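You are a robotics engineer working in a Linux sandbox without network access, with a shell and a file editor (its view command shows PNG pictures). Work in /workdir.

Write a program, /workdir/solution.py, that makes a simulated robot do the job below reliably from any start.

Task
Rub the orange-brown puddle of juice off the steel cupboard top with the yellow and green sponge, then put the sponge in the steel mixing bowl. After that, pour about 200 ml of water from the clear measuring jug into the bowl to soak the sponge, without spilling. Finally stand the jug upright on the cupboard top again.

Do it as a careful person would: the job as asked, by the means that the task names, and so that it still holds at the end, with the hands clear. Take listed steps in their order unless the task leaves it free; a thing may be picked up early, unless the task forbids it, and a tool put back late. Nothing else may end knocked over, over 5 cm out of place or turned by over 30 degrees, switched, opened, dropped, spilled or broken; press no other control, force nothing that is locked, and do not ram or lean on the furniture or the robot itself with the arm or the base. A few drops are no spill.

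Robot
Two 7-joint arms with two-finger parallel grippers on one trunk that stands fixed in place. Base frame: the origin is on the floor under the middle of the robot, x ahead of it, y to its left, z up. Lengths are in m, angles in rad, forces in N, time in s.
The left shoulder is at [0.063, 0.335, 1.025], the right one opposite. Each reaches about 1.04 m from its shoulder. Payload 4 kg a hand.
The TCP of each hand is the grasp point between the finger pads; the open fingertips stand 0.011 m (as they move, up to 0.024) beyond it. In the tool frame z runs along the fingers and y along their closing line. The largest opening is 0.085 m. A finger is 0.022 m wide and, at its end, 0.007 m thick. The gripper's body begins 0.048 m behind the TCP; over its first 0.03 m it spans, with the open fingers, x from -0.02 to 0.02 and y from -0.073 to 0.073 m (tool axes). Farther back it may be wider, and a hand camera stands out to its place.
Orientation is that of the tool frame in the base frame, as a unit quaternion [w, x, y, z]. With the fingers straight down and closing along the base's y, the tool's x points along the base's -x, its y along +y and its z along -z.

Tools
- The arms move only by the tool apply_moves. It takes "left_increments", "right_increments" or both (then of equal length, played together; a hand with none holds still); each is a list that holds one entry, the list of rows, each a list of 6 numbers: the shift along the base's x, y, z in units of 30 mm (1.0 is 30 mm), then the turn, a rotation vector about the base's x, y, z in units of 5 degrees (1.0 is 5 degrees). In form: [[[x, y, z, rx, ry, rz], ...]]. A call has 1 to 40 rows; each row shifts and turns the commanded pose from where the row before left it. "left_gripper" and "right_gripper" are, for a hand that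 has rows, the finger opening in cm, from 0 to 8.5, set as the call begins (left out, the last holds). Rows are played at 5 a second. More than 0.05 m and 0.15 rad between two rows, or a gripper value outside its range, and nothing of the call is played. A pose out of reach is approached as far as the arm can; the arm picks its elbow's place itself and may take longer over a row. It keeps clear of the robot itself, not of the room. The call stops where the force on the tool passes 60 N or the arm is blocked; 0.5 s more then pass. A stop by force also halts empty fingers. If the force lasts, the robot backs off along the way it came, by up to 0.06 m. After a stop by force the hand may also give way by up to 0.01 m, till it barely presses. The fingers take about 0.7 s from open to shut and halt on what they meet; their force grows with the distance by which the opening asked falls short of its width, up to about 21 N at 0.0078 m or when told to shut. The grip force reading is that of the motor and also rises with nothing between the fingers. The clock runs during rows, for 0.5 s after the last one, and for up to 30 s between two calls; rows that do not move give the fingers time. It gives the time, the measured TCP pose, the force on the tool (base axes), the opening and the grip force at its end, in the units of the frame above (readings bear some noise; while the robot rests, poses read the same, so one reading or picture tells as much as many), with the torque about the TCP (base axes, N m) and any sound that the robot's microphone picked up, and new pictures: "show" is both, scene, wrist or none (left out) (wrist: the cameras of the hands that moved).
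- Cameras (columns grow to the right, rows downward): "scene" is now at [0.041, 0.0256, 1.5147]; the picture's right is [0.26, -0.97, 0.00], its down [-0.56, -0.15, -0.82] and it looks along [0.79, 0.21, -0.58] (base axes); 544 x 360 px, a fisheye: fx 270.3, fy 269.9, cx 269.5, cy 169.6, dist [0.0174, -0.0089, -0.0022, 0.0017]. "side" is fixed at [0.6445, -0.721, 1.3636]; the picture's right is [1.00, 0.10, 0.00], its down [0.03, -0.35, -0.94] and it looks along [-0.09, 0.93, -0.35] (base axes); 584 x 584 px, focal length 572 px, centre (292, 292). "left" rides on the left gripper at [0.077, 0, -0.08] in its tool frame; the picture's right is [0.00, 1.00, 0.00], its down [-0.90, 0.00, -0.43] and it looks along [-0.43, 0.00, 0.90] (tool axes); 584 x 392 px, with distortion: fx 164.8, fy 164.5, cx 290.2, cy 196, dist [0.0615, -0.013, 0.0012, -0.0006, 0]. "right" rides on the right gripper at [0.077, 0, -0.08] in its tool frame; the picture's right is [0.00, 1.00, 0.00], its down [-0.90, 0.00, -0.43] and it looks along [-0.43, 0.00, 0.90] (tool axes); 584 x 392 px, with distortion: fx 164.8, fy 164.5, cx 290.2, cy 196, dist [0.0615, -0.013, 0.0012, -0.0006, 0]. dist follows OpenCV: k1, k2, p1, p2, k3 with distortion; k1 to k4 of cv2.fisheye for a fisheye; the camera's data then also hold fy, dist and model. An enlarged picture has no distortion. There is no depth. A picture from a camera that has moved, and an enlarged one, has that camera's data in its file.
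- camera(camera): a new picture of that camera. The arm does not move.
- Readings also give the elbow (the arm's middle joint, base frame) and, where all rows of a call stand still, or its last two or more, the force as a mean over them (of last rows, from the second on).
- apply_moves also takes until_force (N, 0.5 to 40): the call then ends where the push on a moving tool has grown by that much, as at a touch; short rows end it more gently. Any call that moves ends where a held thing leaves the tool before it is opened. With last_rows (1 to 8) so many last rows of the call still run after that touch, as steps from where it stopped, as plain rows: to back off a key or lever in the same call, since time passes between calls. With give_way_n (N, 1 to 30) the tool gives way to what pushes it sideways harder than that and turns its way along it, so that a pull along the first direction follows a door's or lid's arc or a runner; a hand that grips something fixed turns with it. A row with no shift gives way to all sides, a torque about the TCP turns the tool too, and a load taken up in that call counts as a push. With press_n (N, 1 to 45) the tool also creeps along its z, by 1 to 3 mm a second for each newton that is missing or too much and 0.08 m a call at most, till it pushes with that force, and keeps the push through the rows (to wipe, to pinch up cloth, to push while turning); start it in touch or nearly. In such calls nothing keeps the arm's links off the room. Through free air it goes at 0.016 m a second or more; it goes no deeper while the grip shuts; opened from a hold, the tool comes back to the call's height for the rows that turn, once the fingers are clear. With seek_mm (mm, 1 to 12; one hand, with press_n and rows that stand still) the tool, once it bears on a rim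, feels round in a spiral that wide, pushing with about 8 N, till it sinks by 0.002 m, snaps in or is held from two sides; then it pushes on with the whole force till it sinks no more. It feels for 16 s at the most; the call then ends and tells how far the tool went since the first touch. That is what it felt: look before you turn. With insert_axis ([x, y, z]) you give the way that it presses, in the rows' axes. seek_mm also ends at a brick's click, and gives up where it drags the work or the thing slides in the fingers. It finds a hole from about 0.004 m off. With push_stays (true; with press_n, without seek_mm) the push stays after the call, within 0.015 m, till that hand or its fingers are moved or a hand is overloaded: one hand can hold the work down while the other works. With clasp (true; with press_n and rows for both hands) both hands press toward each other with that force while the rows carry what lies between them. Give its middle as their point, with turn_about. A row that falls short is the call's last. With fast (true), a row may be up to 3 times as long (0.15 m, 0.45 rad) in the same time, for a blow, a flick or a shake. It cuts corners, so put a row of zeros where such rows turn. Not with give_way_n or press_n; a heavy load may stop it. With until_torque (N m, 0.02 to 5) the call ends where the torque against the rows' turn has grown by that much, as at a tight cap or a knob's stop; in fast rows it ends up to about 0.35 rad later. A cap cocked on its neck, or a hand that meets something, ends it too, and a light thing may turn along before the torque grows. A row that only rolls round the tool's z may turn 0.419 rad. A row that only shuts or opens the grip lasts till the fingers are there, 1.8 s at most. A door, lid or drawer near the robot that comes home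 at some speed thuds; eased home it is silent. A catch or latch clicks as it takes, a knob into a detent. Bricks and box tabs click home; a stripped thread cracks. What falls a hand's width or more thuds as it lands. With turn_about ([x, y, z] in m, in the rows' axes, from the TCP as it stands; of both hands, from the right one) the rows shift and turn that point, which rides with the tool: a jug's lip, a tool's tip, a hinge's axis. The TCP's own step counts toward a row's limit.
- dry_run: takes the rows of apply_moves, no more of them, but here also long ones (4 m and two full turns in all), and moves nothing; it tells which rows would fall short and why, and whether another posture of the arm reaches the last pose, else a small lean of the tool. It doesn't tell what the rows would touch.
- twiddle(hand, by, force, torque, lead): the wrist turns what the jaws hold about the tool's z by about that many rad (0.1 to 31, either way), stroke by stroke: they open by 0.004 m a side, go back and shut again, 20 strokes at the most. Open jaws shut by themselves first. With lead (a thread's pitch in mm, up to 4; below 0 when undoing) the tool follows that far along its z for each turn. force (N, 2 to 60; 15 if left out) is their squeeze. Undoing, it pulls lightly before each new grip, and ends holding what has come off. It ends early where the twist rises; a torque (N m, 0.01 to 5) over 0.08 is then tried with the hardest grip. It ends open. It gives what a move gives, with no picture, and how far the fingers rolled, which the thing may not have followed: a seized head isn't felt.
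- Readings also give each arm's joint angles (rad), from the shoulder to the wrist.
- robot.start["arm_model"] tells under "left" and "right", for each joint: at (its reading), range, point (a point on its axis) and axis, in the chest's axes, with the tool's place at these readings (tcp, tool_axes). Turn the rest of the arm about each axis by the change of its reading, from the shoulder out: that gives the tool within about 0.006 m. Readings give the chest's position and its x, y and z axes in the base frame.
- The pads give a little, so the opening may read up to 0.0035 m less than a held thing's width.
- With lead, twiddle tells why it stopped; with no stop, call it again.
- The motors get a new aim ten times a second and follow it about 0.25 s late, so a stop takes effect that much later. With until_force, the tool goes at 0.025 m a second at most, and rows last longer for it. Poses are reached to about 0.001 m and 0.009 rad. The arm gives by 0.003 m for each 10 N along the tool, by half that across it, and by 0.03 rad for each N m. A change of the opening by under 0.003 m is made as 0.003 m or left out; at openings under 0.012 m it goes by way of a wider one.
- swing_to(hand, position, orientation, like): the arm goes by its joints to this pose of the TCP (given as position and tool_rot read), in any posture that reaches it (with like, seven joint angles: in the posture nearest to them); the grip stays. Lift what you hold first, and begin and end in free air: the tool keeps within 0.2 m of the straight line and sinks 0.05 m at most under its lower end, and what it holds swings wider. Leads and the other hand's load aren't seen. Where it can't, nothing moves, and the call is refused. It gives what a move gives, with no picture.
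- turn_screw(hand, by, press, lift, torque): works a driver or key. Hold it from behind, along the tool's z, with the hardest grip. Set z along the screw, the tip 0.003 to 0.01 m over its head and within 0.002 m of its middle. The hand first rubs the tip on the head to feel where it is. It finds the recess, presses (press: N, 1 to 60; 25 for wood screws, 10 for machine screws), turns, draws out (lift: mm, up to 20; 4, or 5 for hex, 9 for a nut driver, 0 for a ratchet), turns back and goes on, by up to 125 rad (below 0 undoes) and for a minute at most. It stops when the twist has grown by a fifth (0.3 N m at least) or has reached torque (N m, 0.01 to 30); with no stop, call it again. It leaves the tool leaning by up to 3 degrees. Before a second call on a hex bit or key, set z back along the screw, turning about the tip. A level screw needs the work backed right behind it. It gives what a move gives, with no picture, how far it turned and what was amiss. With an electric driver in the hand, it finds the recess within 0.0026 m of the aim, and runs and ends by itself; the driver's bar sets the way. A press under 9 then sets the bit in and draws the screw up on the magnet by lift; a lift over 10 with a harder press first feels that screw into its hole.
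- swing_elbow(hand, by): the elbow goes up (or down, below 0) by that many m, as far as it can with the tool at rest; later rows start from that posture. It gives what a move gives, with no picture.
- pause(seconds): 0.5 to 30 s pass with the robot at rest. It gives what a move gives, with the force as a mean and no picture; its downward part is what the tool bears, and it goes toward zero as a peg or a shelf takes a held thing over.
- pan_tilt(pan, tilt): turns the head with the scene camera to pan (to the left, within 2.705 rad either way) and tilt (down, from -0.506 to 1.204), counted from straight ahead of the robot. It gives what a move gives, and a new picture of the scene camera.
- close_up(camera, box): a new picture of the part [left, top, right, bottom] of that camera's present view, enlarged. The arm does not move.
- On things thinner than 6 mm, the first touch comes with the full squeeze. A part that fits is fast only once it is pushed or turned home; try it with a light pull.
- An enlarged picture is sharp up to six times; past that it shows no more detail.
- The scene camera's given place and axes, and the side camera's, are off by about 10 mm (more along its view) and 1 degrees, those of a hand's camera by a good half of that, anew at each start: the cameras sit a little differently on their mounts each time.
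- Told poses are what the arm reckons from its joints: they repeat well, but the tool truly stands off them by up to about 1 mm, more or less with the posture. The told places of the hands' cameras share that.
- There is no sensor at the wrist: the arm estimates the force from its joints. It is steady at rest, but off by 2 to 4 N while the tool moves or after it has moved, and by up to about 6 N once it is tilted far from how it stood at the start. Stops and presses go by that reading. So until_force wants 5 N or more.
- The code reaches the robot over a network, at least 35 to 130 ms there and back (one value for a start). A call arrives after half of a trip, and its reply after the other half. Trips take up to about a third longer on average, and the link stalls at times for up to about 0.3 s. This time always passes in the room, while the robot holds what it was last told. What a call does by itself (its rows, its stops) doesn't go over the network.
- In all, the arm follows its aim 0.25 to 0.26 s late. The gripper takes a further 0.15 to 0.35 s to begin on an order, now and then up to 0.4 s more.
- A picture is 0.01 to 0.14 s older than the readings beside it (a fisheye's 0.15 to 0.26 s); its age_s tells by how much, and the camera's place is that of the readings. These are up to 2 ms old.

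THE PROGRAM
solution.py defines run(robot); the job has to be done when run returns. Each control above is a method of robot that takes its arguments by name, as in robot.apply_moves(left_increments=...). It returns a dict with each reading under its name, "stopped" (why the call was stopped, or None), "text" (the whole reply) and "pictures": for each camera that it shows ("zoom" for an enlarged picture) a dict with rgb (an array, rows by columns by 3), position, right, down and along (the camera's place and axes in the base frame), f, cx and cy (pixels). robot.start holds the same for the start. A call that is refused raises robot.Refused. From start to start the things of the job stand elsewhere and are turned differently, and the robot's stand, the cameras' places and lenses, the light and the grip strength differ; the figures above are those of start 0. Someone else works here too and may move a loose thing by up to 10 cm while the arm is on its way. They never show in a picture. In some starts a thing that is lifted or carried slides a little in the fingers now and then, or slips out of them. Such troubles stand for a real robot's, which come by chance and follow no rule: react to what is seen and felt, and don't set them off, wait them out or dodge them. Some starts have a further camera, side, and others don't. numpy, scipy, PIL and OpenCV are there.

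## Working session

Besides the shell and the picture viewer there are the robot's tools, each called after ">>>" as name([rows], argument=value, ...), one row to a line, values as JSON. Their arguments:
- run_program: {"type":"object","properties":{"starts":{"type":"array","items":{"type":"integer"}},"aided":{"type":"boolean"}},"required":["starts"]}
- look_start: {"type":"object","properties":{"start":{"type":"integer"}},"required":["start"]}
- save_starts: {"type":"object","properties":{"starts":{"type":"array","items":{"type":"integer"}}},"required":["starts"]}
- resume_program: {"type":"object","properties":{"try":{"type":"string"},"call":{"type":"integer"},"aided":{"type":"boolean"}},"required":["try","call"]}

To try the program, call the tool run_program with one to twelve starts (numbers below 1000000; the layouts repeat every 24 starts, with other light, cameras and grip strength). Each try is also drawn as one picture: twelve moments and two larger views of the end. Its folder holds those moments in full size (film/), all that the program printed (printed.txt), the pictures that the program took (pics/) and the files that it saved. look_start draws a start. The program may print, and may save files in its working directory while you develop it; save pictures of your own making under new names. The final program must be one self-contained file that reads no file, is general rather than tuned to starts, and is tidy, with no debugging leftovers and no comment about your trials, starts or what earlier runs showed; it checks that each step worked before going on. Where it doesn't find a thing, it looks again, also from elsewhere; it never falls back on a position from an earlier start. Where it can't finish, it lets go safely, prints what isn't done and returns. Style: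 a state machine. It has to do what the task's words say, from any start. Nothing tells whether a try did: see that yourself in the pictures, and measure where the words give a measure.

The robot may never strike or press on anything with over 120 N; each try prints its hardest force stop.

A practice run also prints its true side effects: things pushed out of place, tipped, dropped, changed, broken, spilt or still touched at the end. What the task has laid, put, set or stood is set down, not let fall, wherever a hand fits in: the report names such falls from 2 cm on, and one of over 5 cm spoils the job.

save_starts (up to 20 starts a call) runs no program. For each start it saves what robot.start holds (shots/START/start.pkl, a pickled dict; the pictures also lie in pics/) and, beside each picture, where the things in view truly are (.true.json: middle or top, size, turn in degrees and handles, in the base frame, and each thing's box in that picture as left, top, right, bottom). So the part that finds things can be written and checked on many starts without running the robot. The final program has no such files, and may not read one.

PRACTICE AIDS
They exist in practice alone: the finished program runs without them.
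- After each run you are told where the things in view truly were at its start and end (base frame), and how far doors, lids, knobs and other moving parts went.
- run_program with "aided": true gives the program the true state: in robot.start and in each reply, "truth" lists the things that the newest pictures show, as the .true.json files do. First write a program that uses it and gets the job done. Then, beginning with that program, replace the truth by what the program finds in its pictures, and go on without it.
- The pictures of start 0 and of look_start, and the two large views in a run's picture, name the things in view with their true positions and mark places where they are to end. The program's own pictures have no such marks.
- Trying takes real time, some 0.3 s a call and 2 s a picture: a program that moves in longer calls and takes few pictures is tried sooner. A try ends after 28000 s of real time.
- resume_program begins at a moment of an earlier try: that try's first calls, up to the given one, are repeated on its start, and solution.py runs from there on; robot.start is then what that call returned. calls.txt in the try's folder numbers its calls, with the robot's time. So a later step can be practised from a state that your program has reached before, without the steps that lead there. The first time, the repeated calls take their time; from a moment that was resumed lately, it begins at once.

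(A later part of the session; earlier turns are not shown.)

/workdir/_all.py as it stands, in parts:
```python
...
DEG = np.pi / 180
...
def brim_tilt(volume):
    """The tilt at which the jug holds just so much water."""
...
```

```bash
cd /workdir && cat src/b_vision2.py src/e_eyes.py src/d_driver.py
```

```text
def jug_candidates(view, top):
    """Places where the top looks faintly blue-green over a jug's width, the likeliest first."""
    red, yellow = tints(view, top)
    glassy = np.where((red > -0.13) & (np.abs(yellow) < 0.035), np.clip(-red, -0.03, 0.04), -0.02)
    glassy = cv2.GaussianBlur(glassy.astype(np.float32), (0, 0), 1.0)
    places = places_on_top(top, 0.008)
    toward = unit((view.pose.p - places) * [1, 1, 0])[:, None]

    def tint(body):
        pixels = view.project(places[:, None] + toward * body[:, :1] + np.cross(UP, toward) * body[:, 1:2]
                              + UP * body[:, 2:])
        return view.sample(glassy, pixels) * view.sees(pixels)

    inside = tint(grid([-0.03, 0.03], [-0.035, 0, 0.035], [0.005, 0.03, 0.055]))
    outside = tint(np.vstack([grid([0], [-0.075, 0.075], [0.005, 0.035, 0.065]), grid([0.07], [-0.02, 0.02], [0])]))
    scores, found = inside.mean(1) - 0.7 * np.maximum(outside, 0).mean(1), []
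    while len(found) < 3 and scores.max() > 0.005:
        found.append(places[scores.argmax()])
        scores[np.linalg.norm(places - found[-1], axis=1) < 0.1] = 0
    return found


def with_tangents(curves):
    return np.vstack(curves), np.vstack([unit(np.gradient(curve, axis=0)) for curve in curves])


def jug_body_lines(eye):
    """The foot and the two sides as they show from `eye`, all in the jug's frame."""
    graze = np.arccos(min(np.polyval(JUG_OUTSIDE, eye[2]) / np.hypot(eye[0], eye[1]), 1))
    near = heading(bearing(eye) + 0.9 * np.linspace(-graze, graze, 24))
    heights = np.linspace(0.012, 0.11, 20)[:, None]
    return [near * 0.0513, near * 0.0518 + UP * 0.0068] \
        + [heading(bearing(eye) + side) * np.polyval(JUG_OUTSIDE, heights) + UP * heights for side in (-graze, graze)]


def jug_turning_lines(eye):
    """The rim with its spout and the handle's two outlines: what changes as the jug turns."""
    angles = np.linspace(-np.pi, np.pi, 96, endpoint=False)
    spout = np.cos(np.minimum(np.abs(angles) / SPOUT_HALF_ANGLE, 1) * np.pi / 2) ** 2.6
    rim = heading(angles) * (JUG_RIM_R + (JUG_LIP[0] - JUG_RIM_R) * spout)[:, None] + UP * JUG_H
    along = with_tangents([HANDLE_LINE])[1]
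    outward = np.cross(along, eye - HANDLE_LINE)
    wide, thin = HANDLE_HALF_WIDTH * np.array([0, 1, 0]), HANDLE_HALF_THICKNESS * np.cross(along, [0, 1, 0])
    a, b = (outward @ wide)[:, None], (outward * thin).sum(1)[:, None]
    return [rim] + [HANDLE_LINE + side * (a * wide + b * thin) / np.hypot(a, b) for side in (-1, 1)]


def water_support(lines, centres, levels):
    ring = circle(1, 0, 72)
    radii = np.polyval(JUG_INSIDE, levels)[:, None, None]
    return lines.support(centres[:, None] + ring * radii, np.cross(UP, ring))


class Jug:
    """The jug's pose, the water's height on its axis, and how well each was seen (0 to 1)."""

    def __init__(self, pose, level, fit=0.0, water_fit=0.0):
        self.pose, self.level, self.fit, self.water_fit = pose, level, fit, water_fit
        self.upright = standing(pose.p, pose.yaw)


def fit_jug(view, guess, shift, rise, tilt, any_yaw=False):
    """Fits the jug's lines to the view. The guessed pose may be off by about shift, rise, tilt."""
    pose, level, middle = guess, None, UP * JUG_H / 2
    pixel = view.pixel_size(guess.apply(middle))
    for blur in (max(shift / 2.5, 0.002), 0.0016, 0.0006):
        lines = Lines(view, max(blur / pixel, 1.0))
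        if any_yaw and level is not None:
            turned = [pose * Pose([0, 0, 0], turn(UP * yaw)) for yaw in around(0, np.pi, 2 * DEG)]
            pose, any_yaw = max(turned, key=lambda p: jug_turn_support(lines, p)), False
        eye = pose.inverse().apply(view.pose.p)
        turning = [circle(JUG_RIM_R, JUG_H, 96)] if any_yaw else jug_turning_lines(eye)
        points, tangents = with_tangents(jug_body_lines(eye) + turning)
        levels = np.arange(0.012, 0.125, 0.0005)
        level = levels[water_support(lines, pose.apply(UP * levels[:, None]), levels).sum(1).argmax()]

        def placed(tries):
            R = turn(tries[:, 3:6]) @ pose.R
            return pose.apply(middle) + tries[:, :3] - R @ middle, R

        def score(tries):
            p, R = placed(tries)
            solid = lines.support(points @ R.transpose(0, 2, 1) + p[:, None], tangents @ R.transpose(0, 2, 1))
            water = water_support(lines, p + R[:, :, 2] * tries[:, 6:], tries[:, 6])
            strain = ((p[:, 2] - guess.p[2]) / rise) ** 2 + ((R[:, :, 2] - guess.R[:, 2]) ** 2).sum(1) / tilt ** 2
            return np.hstack([solid, water]).mean(1) - 0.006 * strain

        lean = min(tilt, 10 * blur)
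        spread = [2.5 * blur, 2.5 * blur, min(rise, 2 * blur), lean, lean, 0 if any_yaw else 12 * blur, 2 * blur]
        best, _ = climb(score, [0, 0, 0, 0, 0, 0, level], spread, 16, 140)
        pose, level = Pose(*(part[0] for part in placed(best[None]))), best[6]

    def seen_share(where):
        return max(view.sees(view.project(where)).mean(), 0.4)

    surface = pose.apply(UP * level)
    return Jug(pose, level, lines.support(pose.apply(points), tangents @ pose.R.T).mean() / seen_share(pose.apply(points)),
               water_support(lines, surface[None], np.array([level])).mean() / seen_share(surface + circle(0.052, 0, 36)))


def jug_turn_support(lines, pose):
    points, tangents = with_tangents(jug_turning_lines(pose.inverse().apply(lines.view.pose.p)))
    return lines.support(pose.apply(points), tangents @ pose.R.T).sum()


def water_volume(level):
    """What the upright jug holds up to that height."""
    slope, radius = JUG_INSIDE
    return 1e6 * np.pi * ((radius + slope * level) ** 3 - (radius + slope * JUG_FLOOR) ** 3) / (3 * slope)


def hand_camera_fix(view, tool):
    """How a hand camera truly sits, by where the edges of the open fingers' pads show. None if unclear."""
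    to_camera = view.told.inverse() * tool
    points, tangents = with_tangents([to_camera.apply(np.linspace(start, end, 10) * [1, side, 1] / 1000)
                                      for start, end in PAD_EDGES for side in (-1, 1)])

    def support(lines):
        def score(tries):
            back = turn(tries[:, 3:]) @ view.told.R.T
            fit = lines.support((points - tries[:, None, :3]) @ back + view.pose.p, tangents @ back).mean(1)
            return fit - 0.002 * ((tries[:, 3:] / (0.5 * DEG)) ** 2).sum(1)
        return score

    across, along = around(0, 0.0135, 0.0015), around(0, 0.024, 0.003)
    rough = best_of(support(Lines(view, 2.0, 6.0)), grid(across, across, along, [0], [0], [0]))
    best, fit = climb(support(Lines(view, 0.7, 6.0)), rough, [0.0007, 0.0007, 0.0015, 0.004, 0.004, 0.006], 20)
    return Pose(best[:3], turn(best[3:])) if fit > 0.55 else None


def head_camera_fix(place, sights):
    """How the head's camera truly sits, by views in which one spot near `place` seemed to lie here and there."""
    def misfit(x):
        fix, spot = Pose(x[:3], turn(x[3:6])), place + [x[6], x[7], 0]
        errors = [unit((view.told * fix).inverse().apply(spot)) - unit(view.pose.inverse().apply(seen))
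                  for view, seen in sights]
        return np.append(np.ravel(errors) / 0.0015, x / [0.01, 0.01, 0.02, DEG, DEG, DEG, 0.05, 0.05])

    best = least_squares(misfit, np.zeros(8), x_scale=0.01, loss="soft_l1").x
    return Pose(best[:3], turn(best[3:6]))


# ------------------------------------------------------------------ looking, and looking again

JUG_BOX = np.vstack([circle(0.115, 0, 12), circle(0.115, JUG_H, 12)])
CLEAR_FIT = 0.4
HEAD_TURNS = ((0, 0), (-0.8, -0.35), (-1.1, 0.3), (1.1, 0.3), (0.8, -0.35))     # they put a thing in each corner


class Eyes:
    """Takes the pictures in which things are found. Where one fails, it looks from elsewhere."""

    def __init__(self, body, planner):
        self.body, self.world, self.planner = body, body.world, planner

    def calibrate_hand(self, hand, picture):
        """Sets a hand's camera right by a picture of its open fingers."""
        self.body.camera_fix[hand] = hand_camera_fix(View(picture, hand), self.body.pose(hand))

    def calibrate_head(self, place):
        """Sets the head's camera right: the puddle, near that place, has to stay put as the head turns."""
        views = [self.body.look_at(place, *offset) for offset in HEAD_TURNS]
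        patches = [find_puddle(view, self.world.top) for view in views]
        self.body.camera_fix["scene"] = head_camera_fix(place, [
            (view, patch.mean(0)) for view, patch in zip(views, patches)
            if patch is not None and level_distance(patch.mean(0), place) < 0.1])

    def top(self):
        """A view of the head that shows the top, and the top's pose."""
        for pan in (self.body.now["head pan, tilt"][0], 0.0, 0.7, -0.7, 1.4, -1.4):
            view = self.body.turn_head(pan, 0.7)
            top = find_top(view)
            if top is not None:
                return view, top
        raise Missing("the cupboard top is not to be seen")

    def head_view(self, along=0.0):
        for hand in HANDS:
            self.body.park(hand)
        return self.body.look_at(self.world.top.apply([TOP_DEPTH / 2, along, 0]))

    def other_views(self):
        for along in (-0.35, 0.35):
            yield self.head_view(along)
        for along in (0.0, -0.3, 0.3):
            plan = best_plan(self.planner.overlook(self.world.top.apply([TOP_DEPTH / 2, along, 0])))
            if plan:
                self.body.take_up(plan)
                yield self.body.look(plan.hand)

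    def search(self, name, find, view):
        """What `find` finds in this view or, with both hands empty, in any other."""
        for view in itertools.chain([view], self.other_views()):
            found = find(view, self.world.top)
            if found is not None:
                return found
        raise Missing(f"the {name} is not to be seen")

    def find_jug(self, view, top, guess=None):
        """The standing jug: about at the guessed pose, else anywhere in a camera's present view."""
        if guess is not None:
            jug = fit_jug(self.body.enlarge(view, guess.apply(JUG_BOX)), guess, 0.01, 0.002, 0.5 * DEG)
            NOTE('jug', view.camera, jug, guess)
            if jug.fit > CLEAR_FIT:
                return jug
        for place in jug_candidates(view, top):
            jug = fit_jug(self.body.enlarge(view, place + JUG_BOX), standing(place, 0), 0.012, 0.004, 1 * DEG, True)
            NOTE('jug', view.camera, jug)
            if jug.fit > CLEAR_FIT:
                return jug
        return None

    def glance_around(self):
        """Brings the bowl's and the jug's places up to date, as far as the head sees them."""
        world = self.world
        bowl = find_bowl_again([self.body.look_at(world.bowl)], world.bowl)
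        if bowl is not None:
            world.bowl = bowl
        jug = self.find_jug(self.body.look_at(world.jug.p), world.top, world.jug)
        if jug is not None and level_distance(jug.pose.p, world.jug.p) < 0.15:
            world.jug = jug.upright

    def bowl_again(self, hand):
        """The bowl's place, by the head's camera and that hand's together."""
        place = find_bowl_again([self.body.look_at(self.world.bowl), self.body.look(hand)], self.world.bowl)
        if place is None:
            raise Setback("the bowl is not to be seen")
        return place


# ------------------------------------------------------------------ driving the robot

SWING_PIECE = np.array([1.2, 0.8, 1.5, 0.8, 2.5, 1.2, 7.0])     # the most that each joint turns in one swing
TUCKED = np.array([0.05, 0.0, 1.2, 0.0, 1.89])                  # joints 2 to 6: the hand high and near the shoulder
PARKED = {"left": 2.0, "right": -2.0}                           # the azimuth in which a tucked arm is out of the way


class Setback(Exception):
    """A step did not go as planned."""


class Missing(Setback):
    """A thing was not found from anywhere."""


class Body:
    """The robot's controls in metres and poses. Every move is checked for arrival."""

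    def __init__(self, robot, world):
        self.robot, self.world, self.now = robot, world, robot.start
        self.arms = {hand: Arm(robot.start, hand) for hand in HANDS}
        self.camera_fix = {}

    def call(self, control, **arguments):
        try:
            reply = getattr(self.robot, control)(**arguments)
        except self.robot.Refused as refusal:
            raise Setback(f"{control} was refused ({refusal})") from refusal
        if "left_position" in reply:
            self.now = reply
        return reply

    def pose(self, hand):
        w, x, y, z = self.now[hand + "_tool_rot"]
        return Pose(self.now[hand + "_position"], Rotation.from_quat([x, y, z, w]).as_matrix())

    def joints(self, hand):
        return np.array(self.now[hand + "_joint angles"], float)

    def width(self, hand):
        return self.now[hand + "_width"]

    def rows(self, hand, poses, step, spin):
        rows, here = [], self.pose(hand)
        for pose in poses:
            shift, rotation = pose.p - here.p, turn_of(pose.R @ here.R.T)
            count = max(1, int(np.ceil(max(np.linalg.norm(shift) / step, np.linalg.norm(rotation) / spin))))
            rows += [np.concatenate([shift / 0.03, rotation / (5 * DEG)]) / count] * count
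            here = pose
        return [row.tolist() for row in rows]

    def play(self, hand, rows, opening=None, **options):
        """Plays rows; returns why they were stopped, or None."""
        if opening is not None:
            options[hand + "_gripper"] = round(opening * 100, 2)
        for i in range(0, len(rows), 40):
            stopped = self.call("apply_moves", **{hand + "_increments": [rows[i:i + 40]]}, **options)["stopped"]
            if stopped:
                return stopped
        return None

    def is_at(self, hand, pose, within):
        return self.pose(hand).is_near(pose, within, 4 * DEG)

    def move(self, hand, poses, step=0.035, spin=0.12, opening=None, rest=0, within=0.008, **options):
        """Goes straight through the poses, by `step` m and `spin` rad a row at the most."""
        stopped = self.play(hand, self.rows(hand, poses, step, spin) + [[0.0] * 6] * rest, opening, **options)
        if stopped:
            raise Setback(f"the {hand} hand was stopped ({stopped})")
        if not self.is_at(hand, poses[-1], within):
            raise Setback(f"the {hand} hand fell short")

    def feel_down(self, hand, pose, force):
        """Goes slowly toward the pose; tells whether it touched something on the way."""
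        return bool(self.play(hand, self.rows(hand, [pose], 0.003, 0.02), until_force=force))

    def rub(self, hand, poses, force):
        """Presses down with that force and keeps it while going level through the poses."""
        press = dict(press_n=force, insert_axis=[0, 0, -1])
        stopped = self.play(hand, [[0.0] * 6] * 6, **press)
        height = self.pose(hand).p[2]
        level = [Pose(at_height(pose.p, height), pose.R) for pose in poses]
        stopped = stopped or self.play(hand, self.rows(hand, level, 0.013, 0.05), **press)
        if stopped:
            raise Setback(f"the rubbing was stopped ({stopped})")

    def grip(self, hand, opening):
        if abs(self.width(hand) - opening) > 0.003:
            self.play(hand, [[0.0] * 6] * 7, opening)

    def raise_elbow(self, hand):
        if self.arms[hand].swivel(self.joints(hand)[None])[0] > 0.6:
            self.call("swing_elbow", hand=hand, by=0.1)

    def swing(self, hand, q):
        """Goes by the joints to the posture q, in pieces that keep the tool near its arc."""
        arm, begin = self.arms[hand], self.joints(hand)
        if np.abs(q - begin).max() < 0.4 and self.is_at(hand, arm.tool_at(q), 0.015):
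            return
        count = int(np.ceil((np.abs(q - begin) / SWING_PIECE).max()))
        for like in np.linspace(begin, q, count + 1)[1:]:
            pose = arm.tool_at(like)
            x, y, z, w = Rotation.from_matrix(pose.R).as_quat().tolist()
            stopped = self.call("swing_to", hand=hand, position=pose.p.tolist(), orientation=[w, x, y, z],
                                like=like.tolist())["stopped"]
            if stopped or not self.is_at(hand, pose, 0.02):
                raise Setback(f"the {hand} arm's swing did not arrive ({stopped})")

    def tucked(self, hand, azimuth, roll):
        """The tucked posture that points that way, with this reading of the last joint."""
        return np.append((np.append(azimuth, TUCKED) * self.arms[hand].sign[:6]), roll)

    def ways_up(self, hand, q):
        """Ways from the posture q to a tucked one: at once, or the arm first and then the wrist."""
        arm = self.arms[hand]
        azimuth = bearing(arm.forward(q[None])[2][0, 5] - arm.shoulder)
        tucked = self.tucked(hand, np.clip(azimuth, *sorted([PARKED[hand], -0.3 * PARKED[hand]])), q[6])
        return [[tucked], [np.append(tucked[:4], q[4:]), tucked]]

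    def travel(self, hand, q):
        """Swings the empty hand to the posture q: straight if that is short and clear, else tucked."""
        arm, here = self.arms[hand], self.joints(hand)
        routes = [[q]] if abs(q[0] - here[0]) < 0.9 else []
        routes += [up + down[::-1] + [q] for up in self.ways_up(hand, here) for down in self.ways_up(hand, q)]
        for route in routes:
            way = np.vstack([np.linspace(a, b, 30) for a, b in zip([here] + route, route)])
            gaps = self.world.clearance(*arm.spheres(way, hand_spheres(self.width(hand))))
            if gaps.min() > min(0.04, gaps[0], gaps[-1]) - 0.01:
                for posture in route:
                    self.swing(hand, posture)
                return
        raise Setback(f"no clear way for the {hand} arm")

    def park(self, hand):
        q = self.tucked(hand, PARKED[hand], self.joints(hand)[6])
        if np.linalg.norm(self.arms[hand].tool_at(q).p - self.pose(hand).p) > 0.03:
            self.travel(hand, q)

    def take_up(self, plan):
        """Brings a hand to the beginning of its plan, with the other arm out of the way."""
        self.park(other(plan.hand))
        self.travel(plan.hand, plan.q)

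    def view_of(self, picture, camera):
        view = View(picture, camera, self.camera_fix.get(camera))
        for hand, arm in self.arms.items():
            spheres = hand_spheres(self.width(hand))
            if hand == camera:
                spheres = spheres[(spheres[:, 2] > -0.09) & (spheres[:, 0] < 0.05)]
                view.hide(self.pose(hand).apply(spheres[:, :3]), spheres[:, 3] + 0.002)
            else:
                centres, radii = arm.spheres(self.joints(hand)[None], spheres, 10)
                view.hide(centres[0], radii + 0.008)
        return view

    def picture(self, camera):
        return self.call("camera", camera=camera)["pictures"][camera]

    def look(self, camera):
        return self.view_of(self.picture(camera), camera)

    def look_at(self, point, aside=0.0, lower=0.0):
        """Turns the head to a point, or past it by these angles, and takes its picture."""
        line = point - HEAD
        return self.turn_head(bearing(line) + aside, np.arctan2(-line[2], np.hypot(line[0], line[1])) + lower)

    def turn_head(self, pan, tilt):
        reply = self.call("pan_tilt", pan=float(np.clip(pan, -2.7, 2.7)), tilt=float(np.clip(tilt, -0.5, 1.2)))
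        return self.view_of(reply["pictures"]["scene"], "scene")

    def enlarge(self, view, points):
        """A close-up of the part of the camera's present view that holds the points."""
        pixels = view.project(points)
        middle = (pixels.min(0) + pixels.max(0)) / 2
        half = np.maximum(np.ptp(pixels, axis=0) / 2, 20)
        box = np.clip([middle - half, middle + half], 0, [view.width, view.height]).astype(int)
        if np.diff(box, axis=0).min() < 20:
            raise Setback("the thing is out of the camera's view")
        reply = self.call("close_up", camera=view.camera, box=box.ravel().tolist())
        return self.view_of(reply["pictures"]["zoom"], view.camera)
```

```bash
cd /workdir && cat src/c_routes.py; cat exp/chaos.py
```

```text
# ------------------------------------------------------------------ routes for the sponge and the jug
# A `hold` is the tool's pose in the frame of the thing that it holds.

OPEN, ON_SPONGE, AT_RIM, SHUT = 0.085, 0.025, 0.032, 0.0
AT_HANDLE, SNUG = 0.028, 0.018      # only the snug fingers go deep enough without brushing the jug's wall
OVER_ALL = 0.165                    # a load's foot so high over the top clears the bowl and the jug
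SPONGE_BULGE = 0.008                # squeezed, the sponge reaches so much farther from the hand
SPONGE_BULK = np.column_stack([grid([-0.027, 0.027], [-0.012, 0.012], [0.02]), np.full(4, 0.02)])
JUG_BULK = np.column_stack([np.vstack([circle(0.034, 0.018, 8), circle(0.038, 0.07, 8), circle(0.042, 0.126, 8),
                                       [[0.055, 0, 0.128], [-0.085, 0, 0.12], [-0.082, 0, 0.045]]]), np.full(27, 0.02)])
YAWS = np.arange(0, 360, 15) * DEG
AWKWARD, RELAY_COST = 3.0, 4.0      # costs over which it pays to turn the jug first, or to change hands
JUG_KG = 0.8                        # well filled
SLANT = 22 * DEG                    # carried upright, a full jug pries the fingers apart; tipped so far it doesn't
HANDLE_GRIPS = ((22 * DEG, 0.108, 0.002, 0.0),      # pitch, height on the handle, how far short of it, cost
                (30 * DEG, 0.105, 0.004, 0.15),
                (37 * DEG, 0.102, 0.007, 0.9))
BRIM = JUG_LIP + 0.012 * UP         # the water runs out till its surface, drawn on, passes through this point


def load_of(bulk, hold):
    """A held thing's spheres in the tool frame."""
    return np.column_stack([hold.inverse().apply(bulk[:, :3]), bulk[:, 3]])


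def jug_leg(pose, hold, steps):
    """A leg on which the jug is carried by its handle."""
    return Leg(pose, 0.01, load_of(JUG_BULK, hold), ["jug", "top"], steps, JUG_KG)


def raised(pose, hold, height):
    """The tool's pose moved up or down till the held thing's foot is at that height over the top."""
    return pose.shifted(UP * (TOP_Z + height - (pose * hold.inverse()).p[2]))


def tipped(jug, tilt):
    """The standing jug's pose when tipped over the front edge of its foot."""
    edge = np.array([JUG_OUTSIDE[1], 0, 0])
    return jug * Pose(edge, turn([0, tilt, 0])) * Pose(-edge)


class Planner:
    """Makes routes and rates them. Where q is given they begin at that posture, else at any."""

    def __init__(self, arms, world):
        self.arms, self.world = arms, world
        self.whim, self.dice = 0.0, np.random.default_rng(0)       # how much chance adds to the costs
        self.slant = SLANT                                          # how far the jug is tipped on its way

    def rate(self, hand, options, q, turning=0.25):
        options = [(legs, cost + self.whim * self.dice.random(), facts) for legs, cost, facts in options]
        if q is not None:
            here = self.arms[hand].tool_at(q)
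            options = [(legs, cost + turning * max(here.angle_to(leg.pose) for leg in legs[:2]), facts)
                       for legs, cost, facts in options]
        return rate_routes(self.arms[hand], self.world, options, q)

    def outward(self, hand, point):
        return unit((point - self.arms[hand].shoulder) * [1, 1, 0])

    def hidden_share(self, hand, q, carried, points, by_bowl=False):
        """The share of the points that the arm, in the posture q, (or the bowl) hides from the head."""
        centres, radii = self.arms[hand].spheres(q[None], carried, 8)
        offsets = np.vstack([centres[0], self.world.bowl + UP * 0.06]) - HEAD
        reach = np.sqrt((offsets ** 2).sum(1) - np.append(radii + 0.01, 0.1 * by_bowl) ** 2)
        along = unit(points - HEAD) @ offsets.T
        return ((along > reach) & (along < np.linalg.norm(points - HEAD, axis=1)[:, None] + 0.05)).any(1).mean()

    def withdraw(self, hand, q, opening):
        """Legs: back along the fingers, then up and toward the shoulder."""
        here, options = self.arms[hand].tool_at(q), []
        for back, pull in itertools.product((0.07, 0.11, 0.0), (0.0, 0.06, 0.12)):
            free = here.back(back)
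            high = at_height(free.p - pull * self.outward(hand, free.p), max(free.p[2], TOP_Z + 0.24))
            options.append(([Leg(free, opening, ignore=["jug", "top", "bowl floor"], steps=1),
                             Leg(Pose(high, here.R), opening, steps=5)], 10 * abs(back - 0.07) + 2 * pull, {}))
        return self.rate(hand, options, q)

    def overlook(self, point):
        """Plans of either hand to hold its camera high over a point."""
        plans = []
        for hand in HANDS:
            options = []
            for swerve, pitch, short in itertools.product(around(0, 60, 30) * DEG, (75 * DEG, 60 * DEG), (0.06, 0.14)):
                azimuth = bearing(self.outward(hand, point)) + swerve
                pose = Pose(at_height(point - short * heading(azimuth), TOP_Z + 0.26), aim(azimuth, pitch))
                options.append(([Leg(pose, OPEN, steps=1)], 2 * short - pitch + 0.2 * abs(swerve), {}))
            plans += self.rate(hand, options, None)
        return plans

    def pick_sponge(self, hand, sponge, q=None):
        """Legs: a look from high up, just over the sponge, around it, lifted."""
        options = []
        for flip, lean, roll, skew in itertools.product((0, np.pi), around(0, 30, 10) * DEG,
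                                                        around(0, 5, 5) * DEG, around(0, 12, 12) * DEG):
            pinch = UP * max(0.024, sponge.size[2] - 0.035)
            hold = Pose(pinch + UP * SPONGE_BULGE, aim(0, np.pi / 2 - lean))
            lying = standing(sponge.pose.p, sponge.pose.yaw + flip + skew)
            grasp = lying * Pose(pinch, turn([roll, 0, 0]) @ hold.R)
            if grasp.R[:, 2] @ self.outward(hand, grasp.p) < -0.05:
                continue
            near = grasp.back(0.03 + sponge.size[2])
            legs = [Leg(near.shifted(UP * 0.15 - 0.08 * self.outward(hand, grasp.p)), OPEN, steps=2),
                    Leg(near, OPEN), Leg(grasp, OPEN, ignore=["top"], steps=1),
                    Leg(grasp.shifted(UP * 0.04), ON_SPONGE, load_of(SPONGE_BULK, hold), ["top"], 1)]
            options.append((legs, 0.8 * abs(lean) + 6 * abs(roll) + 2.5 * abs(skew), dict(hold=hold)))
        return self.rate(hand, options, q, 3.0)

    def carry(self, hand, q, hold, load, goal, height):
        """Legs that lift a load to a height and bring it over the tool's goal."""
        arm = self.arms[hand]
        return [Leg(arm.in_reach(raised(arm.tool_at(q), hold, height)), ON_SPONGE, load, ["top", "bowl floor"], 2),
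                Leg(arm.in_reach(raised(goal, hold, height)), ON_SPONGE, load, ["top"], 8)]

    def wipe(self, hand, q, hold, length, juice):
        """Legs: up, over the juice, down, then the corners of what the lanes cover."""
        load, options = load_of(SPONGE_BULK, hold), []
        for yaw, height, overshoot in itertools.product(YAWS, (0.04, OVER_ALL), (0.028, 0.018, 0.008)):
            axes = standing([0, 0], yaw)
            local = axes.inverse().apply(juice)
            middle, half = (local.max(0) + local.min(0)) / 2, np.ptp(local, axis=0) / 2
            side, end = max(half[0] + overshoot - length / 2, 0.005), half[1] + overshoot

            def at(u, v):
                return axes * Pose([middle[0] + u, middle[1] + v, 0]) * hold

            lanes = np.linspace(-side, side, int(np.ceil(2 * side / (length / 3))) + 1)
            strokes = [at(u, v) for u in lanes for v in (-end, end, -end)]
            legs = self.carry(hand, q, hold, load, strokes[0], height) \
                + [Leg(at(u * side, v * end), ON_SPONGE, load, ["top"], 2) for u, v in ((-1, -1), (-1, 1), (1, 1), (1, -1))]
            legs.append(Leg(strokes[-1].shifted(UP * 0.04), ON_SPONGE, load, ["top"], 1))
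            options.append((legs, 3 * height + 120 * (0.028 - overshoot), dict(strokes=strokes)))
        return self.rate(hand, options, q)

    def uncover(self, hand, q, hold, point):
        """Legs: up, then aside so that the arm doesn't hide the place around that point from the head."""
        load, options = load_of(SPONGE_BULK, hold), []
        for inward, along, yaw in itertools.product((0.0, 0.1), (-0.3, -0.2, 0.2, 0.3), YAWS):
            goal = standing(point + self.world.top.R @ [inward, along, 0], yaw) * hold
            options.append((self.carry(hand, q, hold, load, goal, OVER_ALL), abs(along), {}))
        plans, place = self.rate(hand, options, q), point + np.vstack([circle(r, 0, 12) for r in (0.04, 0.1, 0.14)])
        for plan in plans:
            plan.cost += 30 * self.hidden_share(hand, plan.end, np.vstack([hand_spheres(ON_SPONGE), load]), place, True)
        return plans

    def put_sponge(self, hand, q, hold, goals, height):
        """Legs: up, over the goal, down, opened, out again. A goal is the sponge's pose and its cost."""
        load, options = load_of(SPONGE_BULK, hold), []
        for goal, cost in goals:
            down = goal * hold
            legs = self.carry(hand, q, hold, load, down, height) \
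                + [Leg(down, ON_SPONGE, load, ["top", "bowl floor"]), Leg(down, OPEN, None, ["top", "bowl floor"], 1),
                   Leg(at_exit(down, self.outward(hand, down.p)), OPEN, None, ["top", "bowl floor"], 4)]
            options.append((legs, cost, dict(goal=goal)))
        return self.rate(hand, options, q)

    def stow(self, hand, q, hold):
        outward, goals = self.outward(hand, self.world.bowl), []
        for yaw, tip, shift in itertools.product(YAWS, (0, 10 * DEG, 20 * DEG), (0, 0.012)):
            place = self.world.bowl + shift * outward + UP * (0.006 + 0.035 * np.sin(tip))
            goals.append((Pose(place, turn(np.cross(outward, UP) * tip) @ turn(UP * yaw)), 2 * tip + 10 * shift))
        return self.put_sponge(hand, q, hold, goals, OVER_ALL)

    def relay(self, hand, q, hold, size):
        """Plans to lay the sponge on the top, where the other hand can bring it to the bowl if that may be."""
        places = [p for p in self.world.bare if level_distance(p, self.world.bowl) > BOWL_R + 0.1
                  and level_distance(p, self.world.jug.p) > JUG_RIM_R + 0.1]
        places.sort(key=lambda p: max(level_distance(p, arm.shoulder) for arm in self.arms.values()))
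        goals = [(standing(p, yaw), 0.03 * rank) for rank, p in enumerate(places[:12]) for yaw in YAWS[::2]]
        plans = (self.put_sponge(hand, q, hold, goals, 0.04) or self.put_sponge(hand, q, hold, goals, OVER_ALL))[:8]
        for plan in plans:
            taken = self.pick_sponge(other(hand), Sponge(plan.goal, size))[:3]
            plan.cost += min([pick.cost + least_cost(self.stow(pick.hand, pick.end, pick.hold))
                              for pick in taken] + [3 * RELAY_COST])
        return plans

    def fetch_sponge(self, hand, sponge, juice, q=None):
        """Plans to pick it up, counting the wiping (if there is juice) and the way to the bowl."""
        plans = self.pick_sponge(hand, sponge, q)[:14 if q is None else 4]
        for plan in plans:
            end = plan.end
            if juice is not None:
                wiping = best_plan(self.wipe(hand, end, plan.hold, sponge.size[0], juice))
                plan.cost += min(wiping.cost, 2 * RELAY_COST) if wiping else 2 * RELAY_COST
                end = wiping.end if wiping else end
            plan.cost += min(least_cost(self.stow(hand, end, plan.hold)), RELAY_COST)
        return plans

    def pouring(self, hold, azimuth, tilt):
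        """The tool's pose with the jug tilted toward azimuth, its lip over the bowl and its foot over the rim."""
        axes = turn(UP * azimuth) @ turn([0, tilt, 0])
        height = BOWL_H + 0.028 + max(JUG_H * np.cos(tilt) - 0.021 * np.sin(tilt), 0.03)
        lip = self.world.bowl - 0.03 * heading(azimuth) + UP * height
        return Pose(lip - axes @ JUG_LIP, axes) * hold

    def pour_legs(self, hold, azimuth):
        return [jug_leg(self.pouring(hold, azimuth, tilt), hold, steps)
                for tilt, steps in ((self.slant, 8), (45 * DEG, 2), (68 * DEG, 2))]

    def lift_jug(self, hand, q, hold):
        """The leg that brings the held jug to the height at which it is carried."""
        return jug_leg(raised(self.arms[hand].tool_at(q), hold, OVER_ALL + JUG_OUTSIDE[1] * np.sin(self.slant)), hold, 1)

    def take_handle(self, hand, jug, q=None):
        """Legs: a look from high up, before the handle, at it, around it, tipped off the top, up, over the bowl, tilted."""
        options = []
        for side, (pitch, height, short, cost) in itertools.product((-1, 1), HANDLE_GRIPS):
            hold = Pose([-0.096, 0, height], turn([0, -0.0365, 0]) @ aim(side * np.pi / 2, pitch)).back(short)
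            grasp, lifts = jug * hold, []
            way_in = [Leg(grasp.back(0.125).shifted(UP * 0.085), AT_HANDLE, steps=2),
                      Leg(grasp.back(0.075), AT_HANDLE, ignore=["jug"]),
                      Leg(grasp.back(0.01), AT_HANDLE, ignore=["jug"], steps=1), Leg(grasp, SNUG, ignore=["jug"], steps=1)]
            for slide, pull in itertools.product((0.0, 0.04), (0.0, 0.035, 0.07)):
                shift = -pull * self.outward(hand, grasp.p)
                drawn = (tipped(jug, self.slant) * hold).shifted(shift - slide * jug.R[:, 0])
                legs = way_in + [jug_leg(drawn.shifted(UP * 0.012), hold, 1), jug_leg(drawn.shifted(UP * OVER_ALL), hold, 3)]
                detour = 3 * slide + 8 * pull
                lifts.append((legs, detour, dict(legs=legs, detour=detour, pull=shift)))
            for lift in self.rate(hand, lifts, q)[:1]:
                options += [(lift.legs + self.pour_legs(hold, azimuth),
                             cost + lift.detour + 0.3 * abs(wrap(azimuth - jug.yaw)), dict(hold=hold, pull=lift.pull))
                            for azimuth in YAWS]
        return self.rate(hand, options, q, 3.0)

    def pour(self, hand, q, hold):
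        """Legs: up, over the bowl (which the head should see then), tilted."""
        up = self.lift_jug(hand, q, hold)
        plans = self.rate(hand, [([up] + self.pour_legs(hold, azimuth), 0, dict(azimuth=azimuth)) for azimuth in YAWS], q, 0.3)
        for plan in plans:
            plan.cost += 1.5 * self.hidden_share(hand, plan.postures[1], hand_spheres(0.01), self.world.bowl + BOWL_RIM)
        return plans

    def stand_jug(self, hand, q, hold, home):
        """Legs: up, over `home` or a bare place near it, down, level out from under the handle's bar, back, up."""
        def options(places, yaws):
            for place, yaw, slide in itertools.product(places, yaws, (0.0, 0.04)):
                goal = standing(place, home.yaw + yaw)
                down, over = goal * hold, (tipped(goal, self.slant) * hold).shifted(UP * OVER_ALL - slide * goal.R[:, 0])
                out = [down.level_back(0.057), down.back(0.075), down.back(0.125).shifted(UP * 0.085)]
                legs = [up, jug_leg(over, hold, 10), jug_leg(down, hold, 4)] \
                    + [Leg(pose, AT_HANDLE, ignore=["jug"], steps=1) for pose in out]
                yield legs, 6 * level_distance(place, home.p) + 0.5 * abs(yaw) + slide, dict(goal=goal)

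        up = self.lift_jug(hand, q, hold)
        bare = [p for p in self.world.bare if on_top(self.world.top, p, -0.13)]
        bare.sort(key=lambda p: level_distance(p, home.p))
        return self.rate(hand, options([home.p], [0]), q, 0.0) \
            or self.rate(hand, options([home.p] + bare[:200:5], around(0, 80, 20) * DEG), q, 0.0)

    def shift_jug(self, hand, jug, goals, q=None):
        """Legs: a look from high up, over the rim, around it, drawn and turned to a goal, out again."""
        options = []
        for where, side, pitch in itertools.product(np.array([60, 80, 100, 120, 140, 220, 240, 260, 280, 300]) * DEG,
                                                    (-1, 1), (30 * DEG, 38 * DEG, 50 * DEG)):
            depth = 0.040 * np.sin(pitch) - 0.021
            hold = Pose(heading(where) * 0.0585 + UP * (JUG_H - depth), aim(where + side * np.pi / 2, pitch))
            pinch, load = jug * hold, load_of(JUG_BULK, hold)
            legs = [Leg(pinch.back(0.09).shifted(UP * 0.06), AT_RIM, steps=2),
                    Leg(pinch.back(0.02).shifted(UP * 0.04), AT_RIM, ignore=["jug"]),
                    Leg(pinch, AT_RIM, ignore=["jug"], steps=1)]
            if not self.rate(hand, [(legs, 0, {})], q):
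                continue
            for goal, cost in goals:
                way = [standing(goal.p, jug.yaw + share * wrap(goal.yaw - jug.yaw)) * hold for share in np.linspace(0, 1, 9)]
                out = [Leg(way[-1].back(0.02).shifted(UP * 0.04), AT_RIM, ignore=["jug"], steps=1),
                       Leg(way[-1].back(0.09).shifted(UP * 0.06), AT_RIM, ignore=["jug"], steps=1)]
                options.append((legs + [Leg(pose, 0.005, load, ["jug", "top"], 1) for pose in way] + out,
                                cost + 2 * (50 * DEG - pitch), dict(hold=hold, goal=goal)))
        return self.rate(hand, options, q, 3.0)

    def handy_poses(self, jug):
        """Poses near the jug's, each with a cost that tells how far it is from one with a handy handle."""
        goals, present, yaws = [], self.world.jug, np.arange(-180, 180, 20) * DEG
        for pull in (0.02, 0.07, 0.12):
            place, costs = jug.p - pull * self.world.top.R[:, 0], []
            if not on_top(self.world.top, place, -0.13):
                continue
            for yaw in yaws:
                self.world.jug = standing(place, jug.yaw + yaw)
                costs.append([least_cost(self.take_handle(hand, self.world.jug)) for hand in HANDS])
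            between = np.maximum(costs, np.roll(costs, -1, 0)).min(1)       # leaves 10 degrees to spare either way
            for yaw in yaws + 10 * DEG:
                still_to_turn = np.abs(wrap(yaws + 10 * DEG - yaw))
                cost = (between + np.where(still_to_turn > 0.01, 4 + 3 * still_to_turn, 0)).min()
                if np.isfinite(cost) and abs(yaw) < 140 * DEG:
                    goals.append((standing(place, jug.yaw + yaw), cost + 0.6 * abs(yaw) + 6 * pull))
        self.world.jug = present
        return goals


def at_exit(pose, outward):
    """A pose well over this one and nearer to the shoulder."""
    return Pose(at_height(pose.p - 0.03 * outward, TOP_Z + 0.2), pose.R)


def other(hand):
    return HANDS[hand == HANDS[0]]


def least_cost(plans):
    return min((plan.cost for plan in plans), default=np.inf)


def best_plan(plans):
    return min(plans, key=lambda plan: plan.cost, default=None)


def brim_tilt(volume):
    """The tilt at which the jug holds just so much water."""
    z = np.linspace(JUG_FLOOR, JUG_H, 140)
    radius = np.polyval(JUG_INSIDE, z)

    def held(tilt):
        u = np.clip((BRIM[0] - (BRIM[2] - z) / np.tan(tilt)) / radius, -1, 1)
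        return 1e6 * np.mean(radius ** 2 * (np.arccos(u) - u * np.sqrt(1 - u * u))) * (JUG_H - JUG_FLOOR)

    return brentq(lambda tilt: held(tilt) - np.clip(volume, 20, 1100), 1 * DEG, 89 * DEG)

# ---- emulated troubles
import zlib as _z
_C = dict(rng=None, n=collections.Counter())
def _shift(lo=0.05):
    r = _C['rng']; return heading(r.uniform(0, 2 * np.pi)) * r.uniform(lo, 0.1)
def _off(top, p, margin):
    for _ in range(50):
        d = _shift()
        if on_top(top, p + d, -margin): return d
    return 0 * d
_search = Eyes.search
def _search2(self, name, find, view):
    f = _search(self, name, find, view); job = _S['job']; r = _C['rng']
    key = (name, STOWED in job.done); _C['n'][key] += 1
    if _C['n'][key] > 1 or name == 'juice' or key not in _C['which']: return f
    p = f if name == 'bowl' else f.pose.p
    d = _off(self.world.top, p, dict(bowl=0.14, jug=0.13, sponge=0.08)[name]); yaw = r.uniform(-0.5, 0.5)
    _w('CHAOS %s %s %.0f' % (key, _mm(d), yaw / DEG))
    if name == 'bowl': return f + d
    if name == 'jug': return Jug(standing(p + d, f.pose.yaw + yaw), f.level, f.fit, f.water_fit)
    return Sponge(standing(p + d, f.pose.yaw + yaw), f.size)
Eyes.search = _search2
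_enter = Job.enter
def _enter2(self, state):
    if state.__name__ == _C['drop'] and self.held == 'sponge':
        _w('CHAOS drop in ' + _C['drop']); _C['drop'] = None
        self.body.grip(self.hand, OPEN); self.body.grip(self.hand, SHUT)
    if state.__name__ == 'carry_jug' and _C['slide']:
        _C['slide'] = False; r = _C['rng']; v = np.array([r.uniform(-6, 6), r.uniform(-2, 2), 0]) * DEG
        _w('CHAOS slide %s' % (v / DEG)); self.hold = Pose(turn(v) @ [0.096, 0, -0.105] - [0.096, 0, -0.105] - UP * 0.008, turn(v)) * self.hold
    return _enter(self, state)
Job.enter = _enter2
_run2 = run
def run(robot):
    r = _C['rng'] = np.random.default_rng(_z.crc32(np.ascontiguousarray(robot.start['pictures']['scene']['rgb']).tobytes()))
    _C['which'] = [k for k in [('sponge', False), ('jug', False), ('bowl', False), ('jug', True), ('bowl', True)] if r.random() < 0.6]
    _C['drop'] = r.choice(['wipe', 'check_top', 'stow_sponge', 'none']); _C['slide'] = r.random() < 0.4
    _run2(robot)
```

```bash
cd /workdir && ls runs | sed 's/_start.*//' | uniq -c | tail -14; ls exp; cat > exp/late.py <<'EOF'
import sys,glob,re,numpy as np
src=''.join(open(p).read() for p in sorted(glob.glob('/workdir/src/*.py')))
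NOTE=lambda *a:None
exec(src)
rows=[]
for run in sys.argv[1:]:
    for d in sorted(glob.glob(f'/workdir/runs/{run}_start*')):
        L=open(d+'/log.txt').read().splitlines()
        out=[];peak=None;slide=False;before=None;hand=None;w=None
        for l in L:
            if l.startswith('CHAOS slide'): slide=True
            m=re.match(r'\s+#\d+ \S+ apply (\w) .* w=(\S+)',l)
            if m: hand,ww=m.group(1),float(m.group(2))
            if l.startswith('peak told'): peak=float(l.split()[2]); w=ww
            if l.startswith('gauge'):
                v=float(l.split()[1])
                if peak is not None:
                    out.append((peak-brim_tilt(v)/DEG,before-v,slide,w*1000,v)); peak=None; slide=False
                before=v
        print(d.split('/')[-1],hand,' | '.join('%+.2f (%3.0f w%.1f)%s'%(a,b,w,'S' if s else '') for a,b,s,w,v in out))
        rows.append([a for a,b,s,w,v in out if not s])
allr=np.concatenate(rows)
within=np.sqrt(sum(((np.array(r)-np.mean(r))**2).sum() for r in rows if len(r)>1)/sum(len(r)-1 for r in rows if len(r)>1))
print('mean %.2f sd %.2f within %.2f'%(allr.mean(),allr.std(),within), 'ml/deg',50/((brim_tilt(350)-brim_tilt(400))/DEG))
EOF
python exp/late.py 042; python exp/late.py 033 | tail -13
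```

```text
      1 029
      1 030
      1 031
      1 032
     12 033
     12 034
      1 035
      1 036
      1 037
      1 038
      1 039
      1 040
      1 041
     12 042
b1.py
b2.py
b3.py
bt.py
cal2.py
chaos.py
depth.py
e1.py
e2.py
e22.py
e23.py
e3.py
e4.py
first.py
fit0.py
g1.py
h1.py
h2.py
hold0.py
hold1.py
hold2.py
hold3.py
j1.py
lay.py
lifts.py
ov.py
ov2.py
p1.py
p2.py
p3.py
peek.py
q1.py
q2.py
q3.py
r1.py
rel.py
survey.py
t.py
t1.py
v1.py
v2.py
v3.py
v4.py
v5.py
v6.py
v7.py
v8.py
v9.py
w1.py
w2.py
w3.py
w5.py
w6.py
042_start49 l +2.02 ( 83 w9.9)S | +0.76 ( 88 w9.9) | +0.41 ( 41 w10.8)
042_start58 l +0.76 (116 w10.2) | +1.03 ( 77 w10.2)
042_start60 r -0.55 (155 w10.0) | +0.10 ( 30 w10.4) | +0.44 ( -2 w10.9) | -0.23 ( 28 w9.5)
042_start61 r +0.16 (131 w10.5)S | +1.74 ( 30 w10.5) | +1.67 ( 37 w10.5)
042_start62 r +0.93 (111 w9.9)S | +1.00 ( 86 w10.5)
042_start63 r +2.36 ( 71 w9.9)S | +1.09 ( 93 w9.9) | +0.68 ( 42 w9.9)
042_start64 r -0.29 (146 w9.6) | +1.19 ( 17 w10.4) | -0.14 ( 71 w9.6)
042_start66 r +1.91 ( 83 w9.9)S | +0.54 ( 82 w9.9) | +0.90 ( 32 w10.4)
042_start67 l +0.03 (126 w10.1) | +0.11 ( 61 w10.1)
042_start68 r +1.64 ( 99 w10.4) | +1.70 ( 33 w10.4) | +2.32 ( 47 w10.4) | +1.97 ( 34 w10.4)
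042_start69 r -0.14 (137 w10.0) | -0.24 ( 63 w9.6)
042_start70 l +0.45 (120 w10.1) | +0.51 ( 71 w10.1)
mean 0.69 sd 0.75 within 0.39 ml/deg 25.644267167761424
033_start100001 r -0.09 (138 w10.1) | +0.12 ( 62 w10.1)
033_start123456 r +0.63 (114 w9.9) | -0.02 (110 w9.6)
033_start200002 l +0.42 (124 w9.9) | -0.02 ( 83 w9.9)
033_start300003 l +0.14 (138 w9.9) | -0.19 ( 59 w9.9)
033_start400004 r +0.50 (121 w10.1) | +0.72 ( 78 w10.1)
033_start500005 r -0.07 (140 w10.0) | -0.26 ( 60 w10.0)
033_start600006 l +0.07 (134 w9.5) | +0.12 ( 60 w10.0)
033_start654321 l +0.40 (122 w10.4) | +0.18 ( 80 w10.1)
033_start700007 l -0.11 (133 w9.9) | -0.54 ( 69 w9.9)
033_start777777 l +0.75 (121 w9.9) | +1.49 ( 69 w10.3)
033_start800008 r -0.69 (158 w10.1) | -0.61 ( 36 w10.1)
033_start900009 l -0.01 (141 w10.1) | -0.24 ( 59 w10.1)
mean 0.11 sd 0.47 within 0.27 ml/deg 25.644267167761424
```

```bash
cd /workdir && cat > exp/pol.py <<'EOF'
import numpy as np
rng=np.random.default_rng(0)
def sim(stages,accept,mode,bias=17,prior=0,n=20000,sb=16,sw=10,sg=4):
    res=[];cnt=[]
    for _ in range(n):
        b=rng.normal(bias,sb)           # ml that stay behind
        e0=rng.normal(0,sg); true=0; read=0; lates=[]; k=0
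        while read<=accept and k<8:
            wanted=next(m for m in stages if m>read+30 or m==stages[-1])
            if not lates: late=prior
            elif mode=='last': late=lates[-1]
            elif mode=='mean': late=np.mean(lates)
            elif mode=='shrink': late=(np.sum(lates)+0.4*prior)/(len(lates)+0.4)
            elif mode=='min': late=min(np.mean(lates),lates[-1])
            cmd=wanted+late
            true=max(true,cmd-e0-b-sw*rng.standard_t(5)*0.775)
            read=true+e0+rng.normal(0,sg); lates.append(cmd-read); k+=1
        res.append(true);cnt.append(k)
    r=np.array(res);d=np.abs(r-200)
    print(stages,accept,mode,prior,'mean %.0f sd %.1f  >20: %.1f%% >30: %.1f%% >40: %.2f%% pours %.2f'%(r.mean(),r.std(),100*(d>20).mean(),100*(d>30).mean(),100*(d>40).mean(),np.mean(cnt)))
sim((135,196,200),186,'last')
sim((135,196,200),186,'shrink',prior=15)
sim((135,192,196),186,'shrink',prior=15)
sim((135,190,194),186,'shrink',prior=15)
sim((135,190,194),184,'shrink',prior=15)
sim((135,194,),184,'shrink',prior=15)
sim((135,194,),186,'shrink',prior=15)
sim((135,192,),186,'shrink',prior=15)
sim((135,192,),186,'mean',prior=15)
sim((135,190,),186,'shrink',prior=15)
sim((150,192,),186,'shrink',prior=15)
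sim((135,185,192,),188,'shrink',prior=15)
EOF
python exp/pol.py
```

```text
(135, 196, 200) 186 last 0 mean 203 sd 12.4  >20: 10.0% >30: 2.6% >40: 0.77% pours 2.53
(135, 196, 200) 186 shrink 15 mean 201 sd 11.0  >20: 6.0% >30: 1.3% >40: 0.41% pours 2.33
(135, 192, 196) 186 shrink 15 mean 198 sd 10.4  >20: 4.7% >30: 0.8% >40: 0.21% pours 2.47
(135, 190, 194) 186 shrink 15 mean 198 sd 10.3  >20: 4.5% >30: 0.8% >40: 0.24% pours 2.58
(135, 190, 194) 184 shrink 15 mean 197 sd 10.4  >20: 5.3% >30: 0.6% >40: 0.17% pours 2.46
(135, 194) 184 shrink 15 mean 198 sd 10.8  >20: 5.5% >30: 0.9% >40: 0.29% pours 2.35
(135, 194) 186 shrink 15 mean 199 sd 10.4  >20: 4.8% >30: 0.8% >40: 0.22% pours 2.45
(135, 192) 186 shrink 15 mean 198 sd 10.3  >20: 4.3% >30: 0.7% >40: 0.19% pours 2.54
(135, 192) 186 mean 15 mean 198 sd 10.7  >20: 5.0% >30: 0.9% >40: 0.22% pours 2.54
(135, 190) 186 shrink 15 mean 196 sd 10.1  >20: 4.5% >30: 0.6% >40: 0.19% pours 2.67
(150, 192) 186 shrink 15 mean 198 sd 10.4  >20: 4.6% >30: 0.7% >40: 0.19% pours 2.51
(135, 185, 192) 188 shrink 15 mean 197 sd 9.4  >20: 3.2% >30: 0.5% >40: 0.11% pours 2.96
```

```bash
cd /workdir && cat > exp/pol.py <<'EOF'
import numpy as np
rng=np.random.default_rng(0)
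def sim(stages,accept,mode,bias=17,prior=0,n=20000,sb=16,sw=10,sg=4,slide=0.0):
    res=[];cnt=[]
    for _ in range(n):
        b=rng.normal(bias,sb)           # ml that stay behind
        e0=rng.normal(0,sg); true=0; read=0; lates=[]; k=0
        while read<=accept and k<8:
            wanted=next(m for m in stages if m>read+30 or m==stages[-1])
            if not lates: late=prior
            elif mode=='last': late=lates[-1]
            elif mode=='mean': late=np.mean(lates)
            elif mode=='shrink': late=(np.sum(lates)+0.4*prior)/(len(lates)+0.4)
            elif mode=='median': late=np.median(lates+[prior])
            elif mode=='meanp': late=np.mean(lates+[prior])
            elif mode=='min': late=min((np.sum(lates)+0.4*prior)/(len(lates)+0.4),lates[-1])
            cmd=wanted+late
            true=max(true,cmd-e0-b-sw*rng.standard_t(5)*0.775-(rng.uniform(0,50) if rng.random()<slide else 0))
            read=true+e0+rng.normal(0,sg); lates.append(cmd-read); k+=1
        res.append(true);cnt.append(k)
    r=np.array(res);d=np.abs(r-200)
    print(stages,accept,mode,prior,'mean %.0f sd %.1f  >20: %.1f%% >30: %.1f%% >40: %.2f%% pours %.2f (>4: %.1f%%)'%(r.mean(),r.std(),100*(d>20).mean(),100*(d>30).mean(),100*(d>40).mean(),np.mean(cnt),100*(np.array(cnt)>4).mean()))
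for slide in (0,0.15):
  print(slide)
  sim((135,196,200),186,'last',slide=slide)
  for mode in ('shrink','median','meanp','min'):
    for aim in (193,196):
      sim((135,aim),186,mode,prior=13,slide=slide)
EOF
python exp/pol.py
```

```text
0
(135, 196, 200) 186 last 0 mean 203 sd 12.3  >20: 9.8% >30: 2.8% >40: 0.68% pours 2.51 (>4: 0.2%)
(135, 193) 186 shrink 13 mean 198 sd 10.1  >20: 4.3% >30: 0.6% >40: 0.17% pours 2.52 (>4: 2.8%)
(135, 196) 186 shrink 13 mean 200 sd 10.8  >20: 5.4% >30: 1.0% >40: 0.29% pours 2.39 (>4: 1.3%)
(135, 193) 186 median 13 mean 198 sd 10.5  >20: 4.5% >30: 0.8% >40: 0.32% pours 2.56 (>4: 3.8%)
(135, 196) 186 median 13 mean 200 sd 10.9  >20: 5.4% >30: 1.1% >40: 0.31% pours 2.43 (>4: 1.8%)
(135, 193) 186 meanp 13 mean 197 sd 10.3  >20: 4.6% >30: 0.8% >40: 0.21% pours 2.60 (>4: 4.9%)
(135, 196) 186 meanp 13 mean 199 sd 10.7  >20: 5.1% >30: 1.0% >40: 0.27% pours 2.45 (>4: 2.5%)
(135, 193) 186 min 13 mean 197 sd 10.1  >20: 4.4% >30: 0.6% >40: 0.18% pours 2.60 (>4: 3.5%)
(135, 196) 186 min 13 mean 199 sd 10.4  >20: 4.9% >30: 0.9% >40: 0.24% pours 2.45 (>4: 1.6%)
0.15
(135, 196, 200) 186 last 0 mean 206 sd 15.7  >20: 17.8% >30: 8.1% >40: 3.59% pours 2.65 (>4: 0.7%)
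(135, 193) 186 shrink 13 mean 200 sd 11.7  >20: 7.3% >30: 1.6% >40: 0.41% pours 2.64 (>4: 3.5%)
(135, 196) 186 shrink 13 mean 202 sd 12.4  >20: 9.5% >30: 2.5% >40: 0.76% pours 2.52 (>4: 1.9%)
(135, 193) 186 median 13 mean 199 sd 11.3  >20: 6.5% >30: 1.4% >40: 0.39% pours 2.73 (>4: 4.9%)
(135, 196) 186 median 13 mean 201 sd 11.8  >20: 7.6% >30: 1.8% >40: 0.51% pours 2.58 (>4: 2.8%)
(135, 193) 186 meanp 13 mean 199 sd 11.3  >20: 6.4% >30: 1.2% >40: 0.34% pours 2.73 (>4: 5.6%)
(135, 196) 186 meanp 13 mean 201 sd 11.8  >20: 7.7% >30: 1.8% >40: 0.50% pours 2.58 (>4: 3.1%)
(135, 193) 186 min 13 mean 199 sd 11.4  >20: 6.6% >30: 1.4% >40: 0.32% pours 2.73 (>4: 4.4%)
(135, 196) 186 min 13 mean 201 sd 11.9  >20: 7.6% >30: 1.9% >40: 0.60% pours 2.59 (>4: 2.3%)
```

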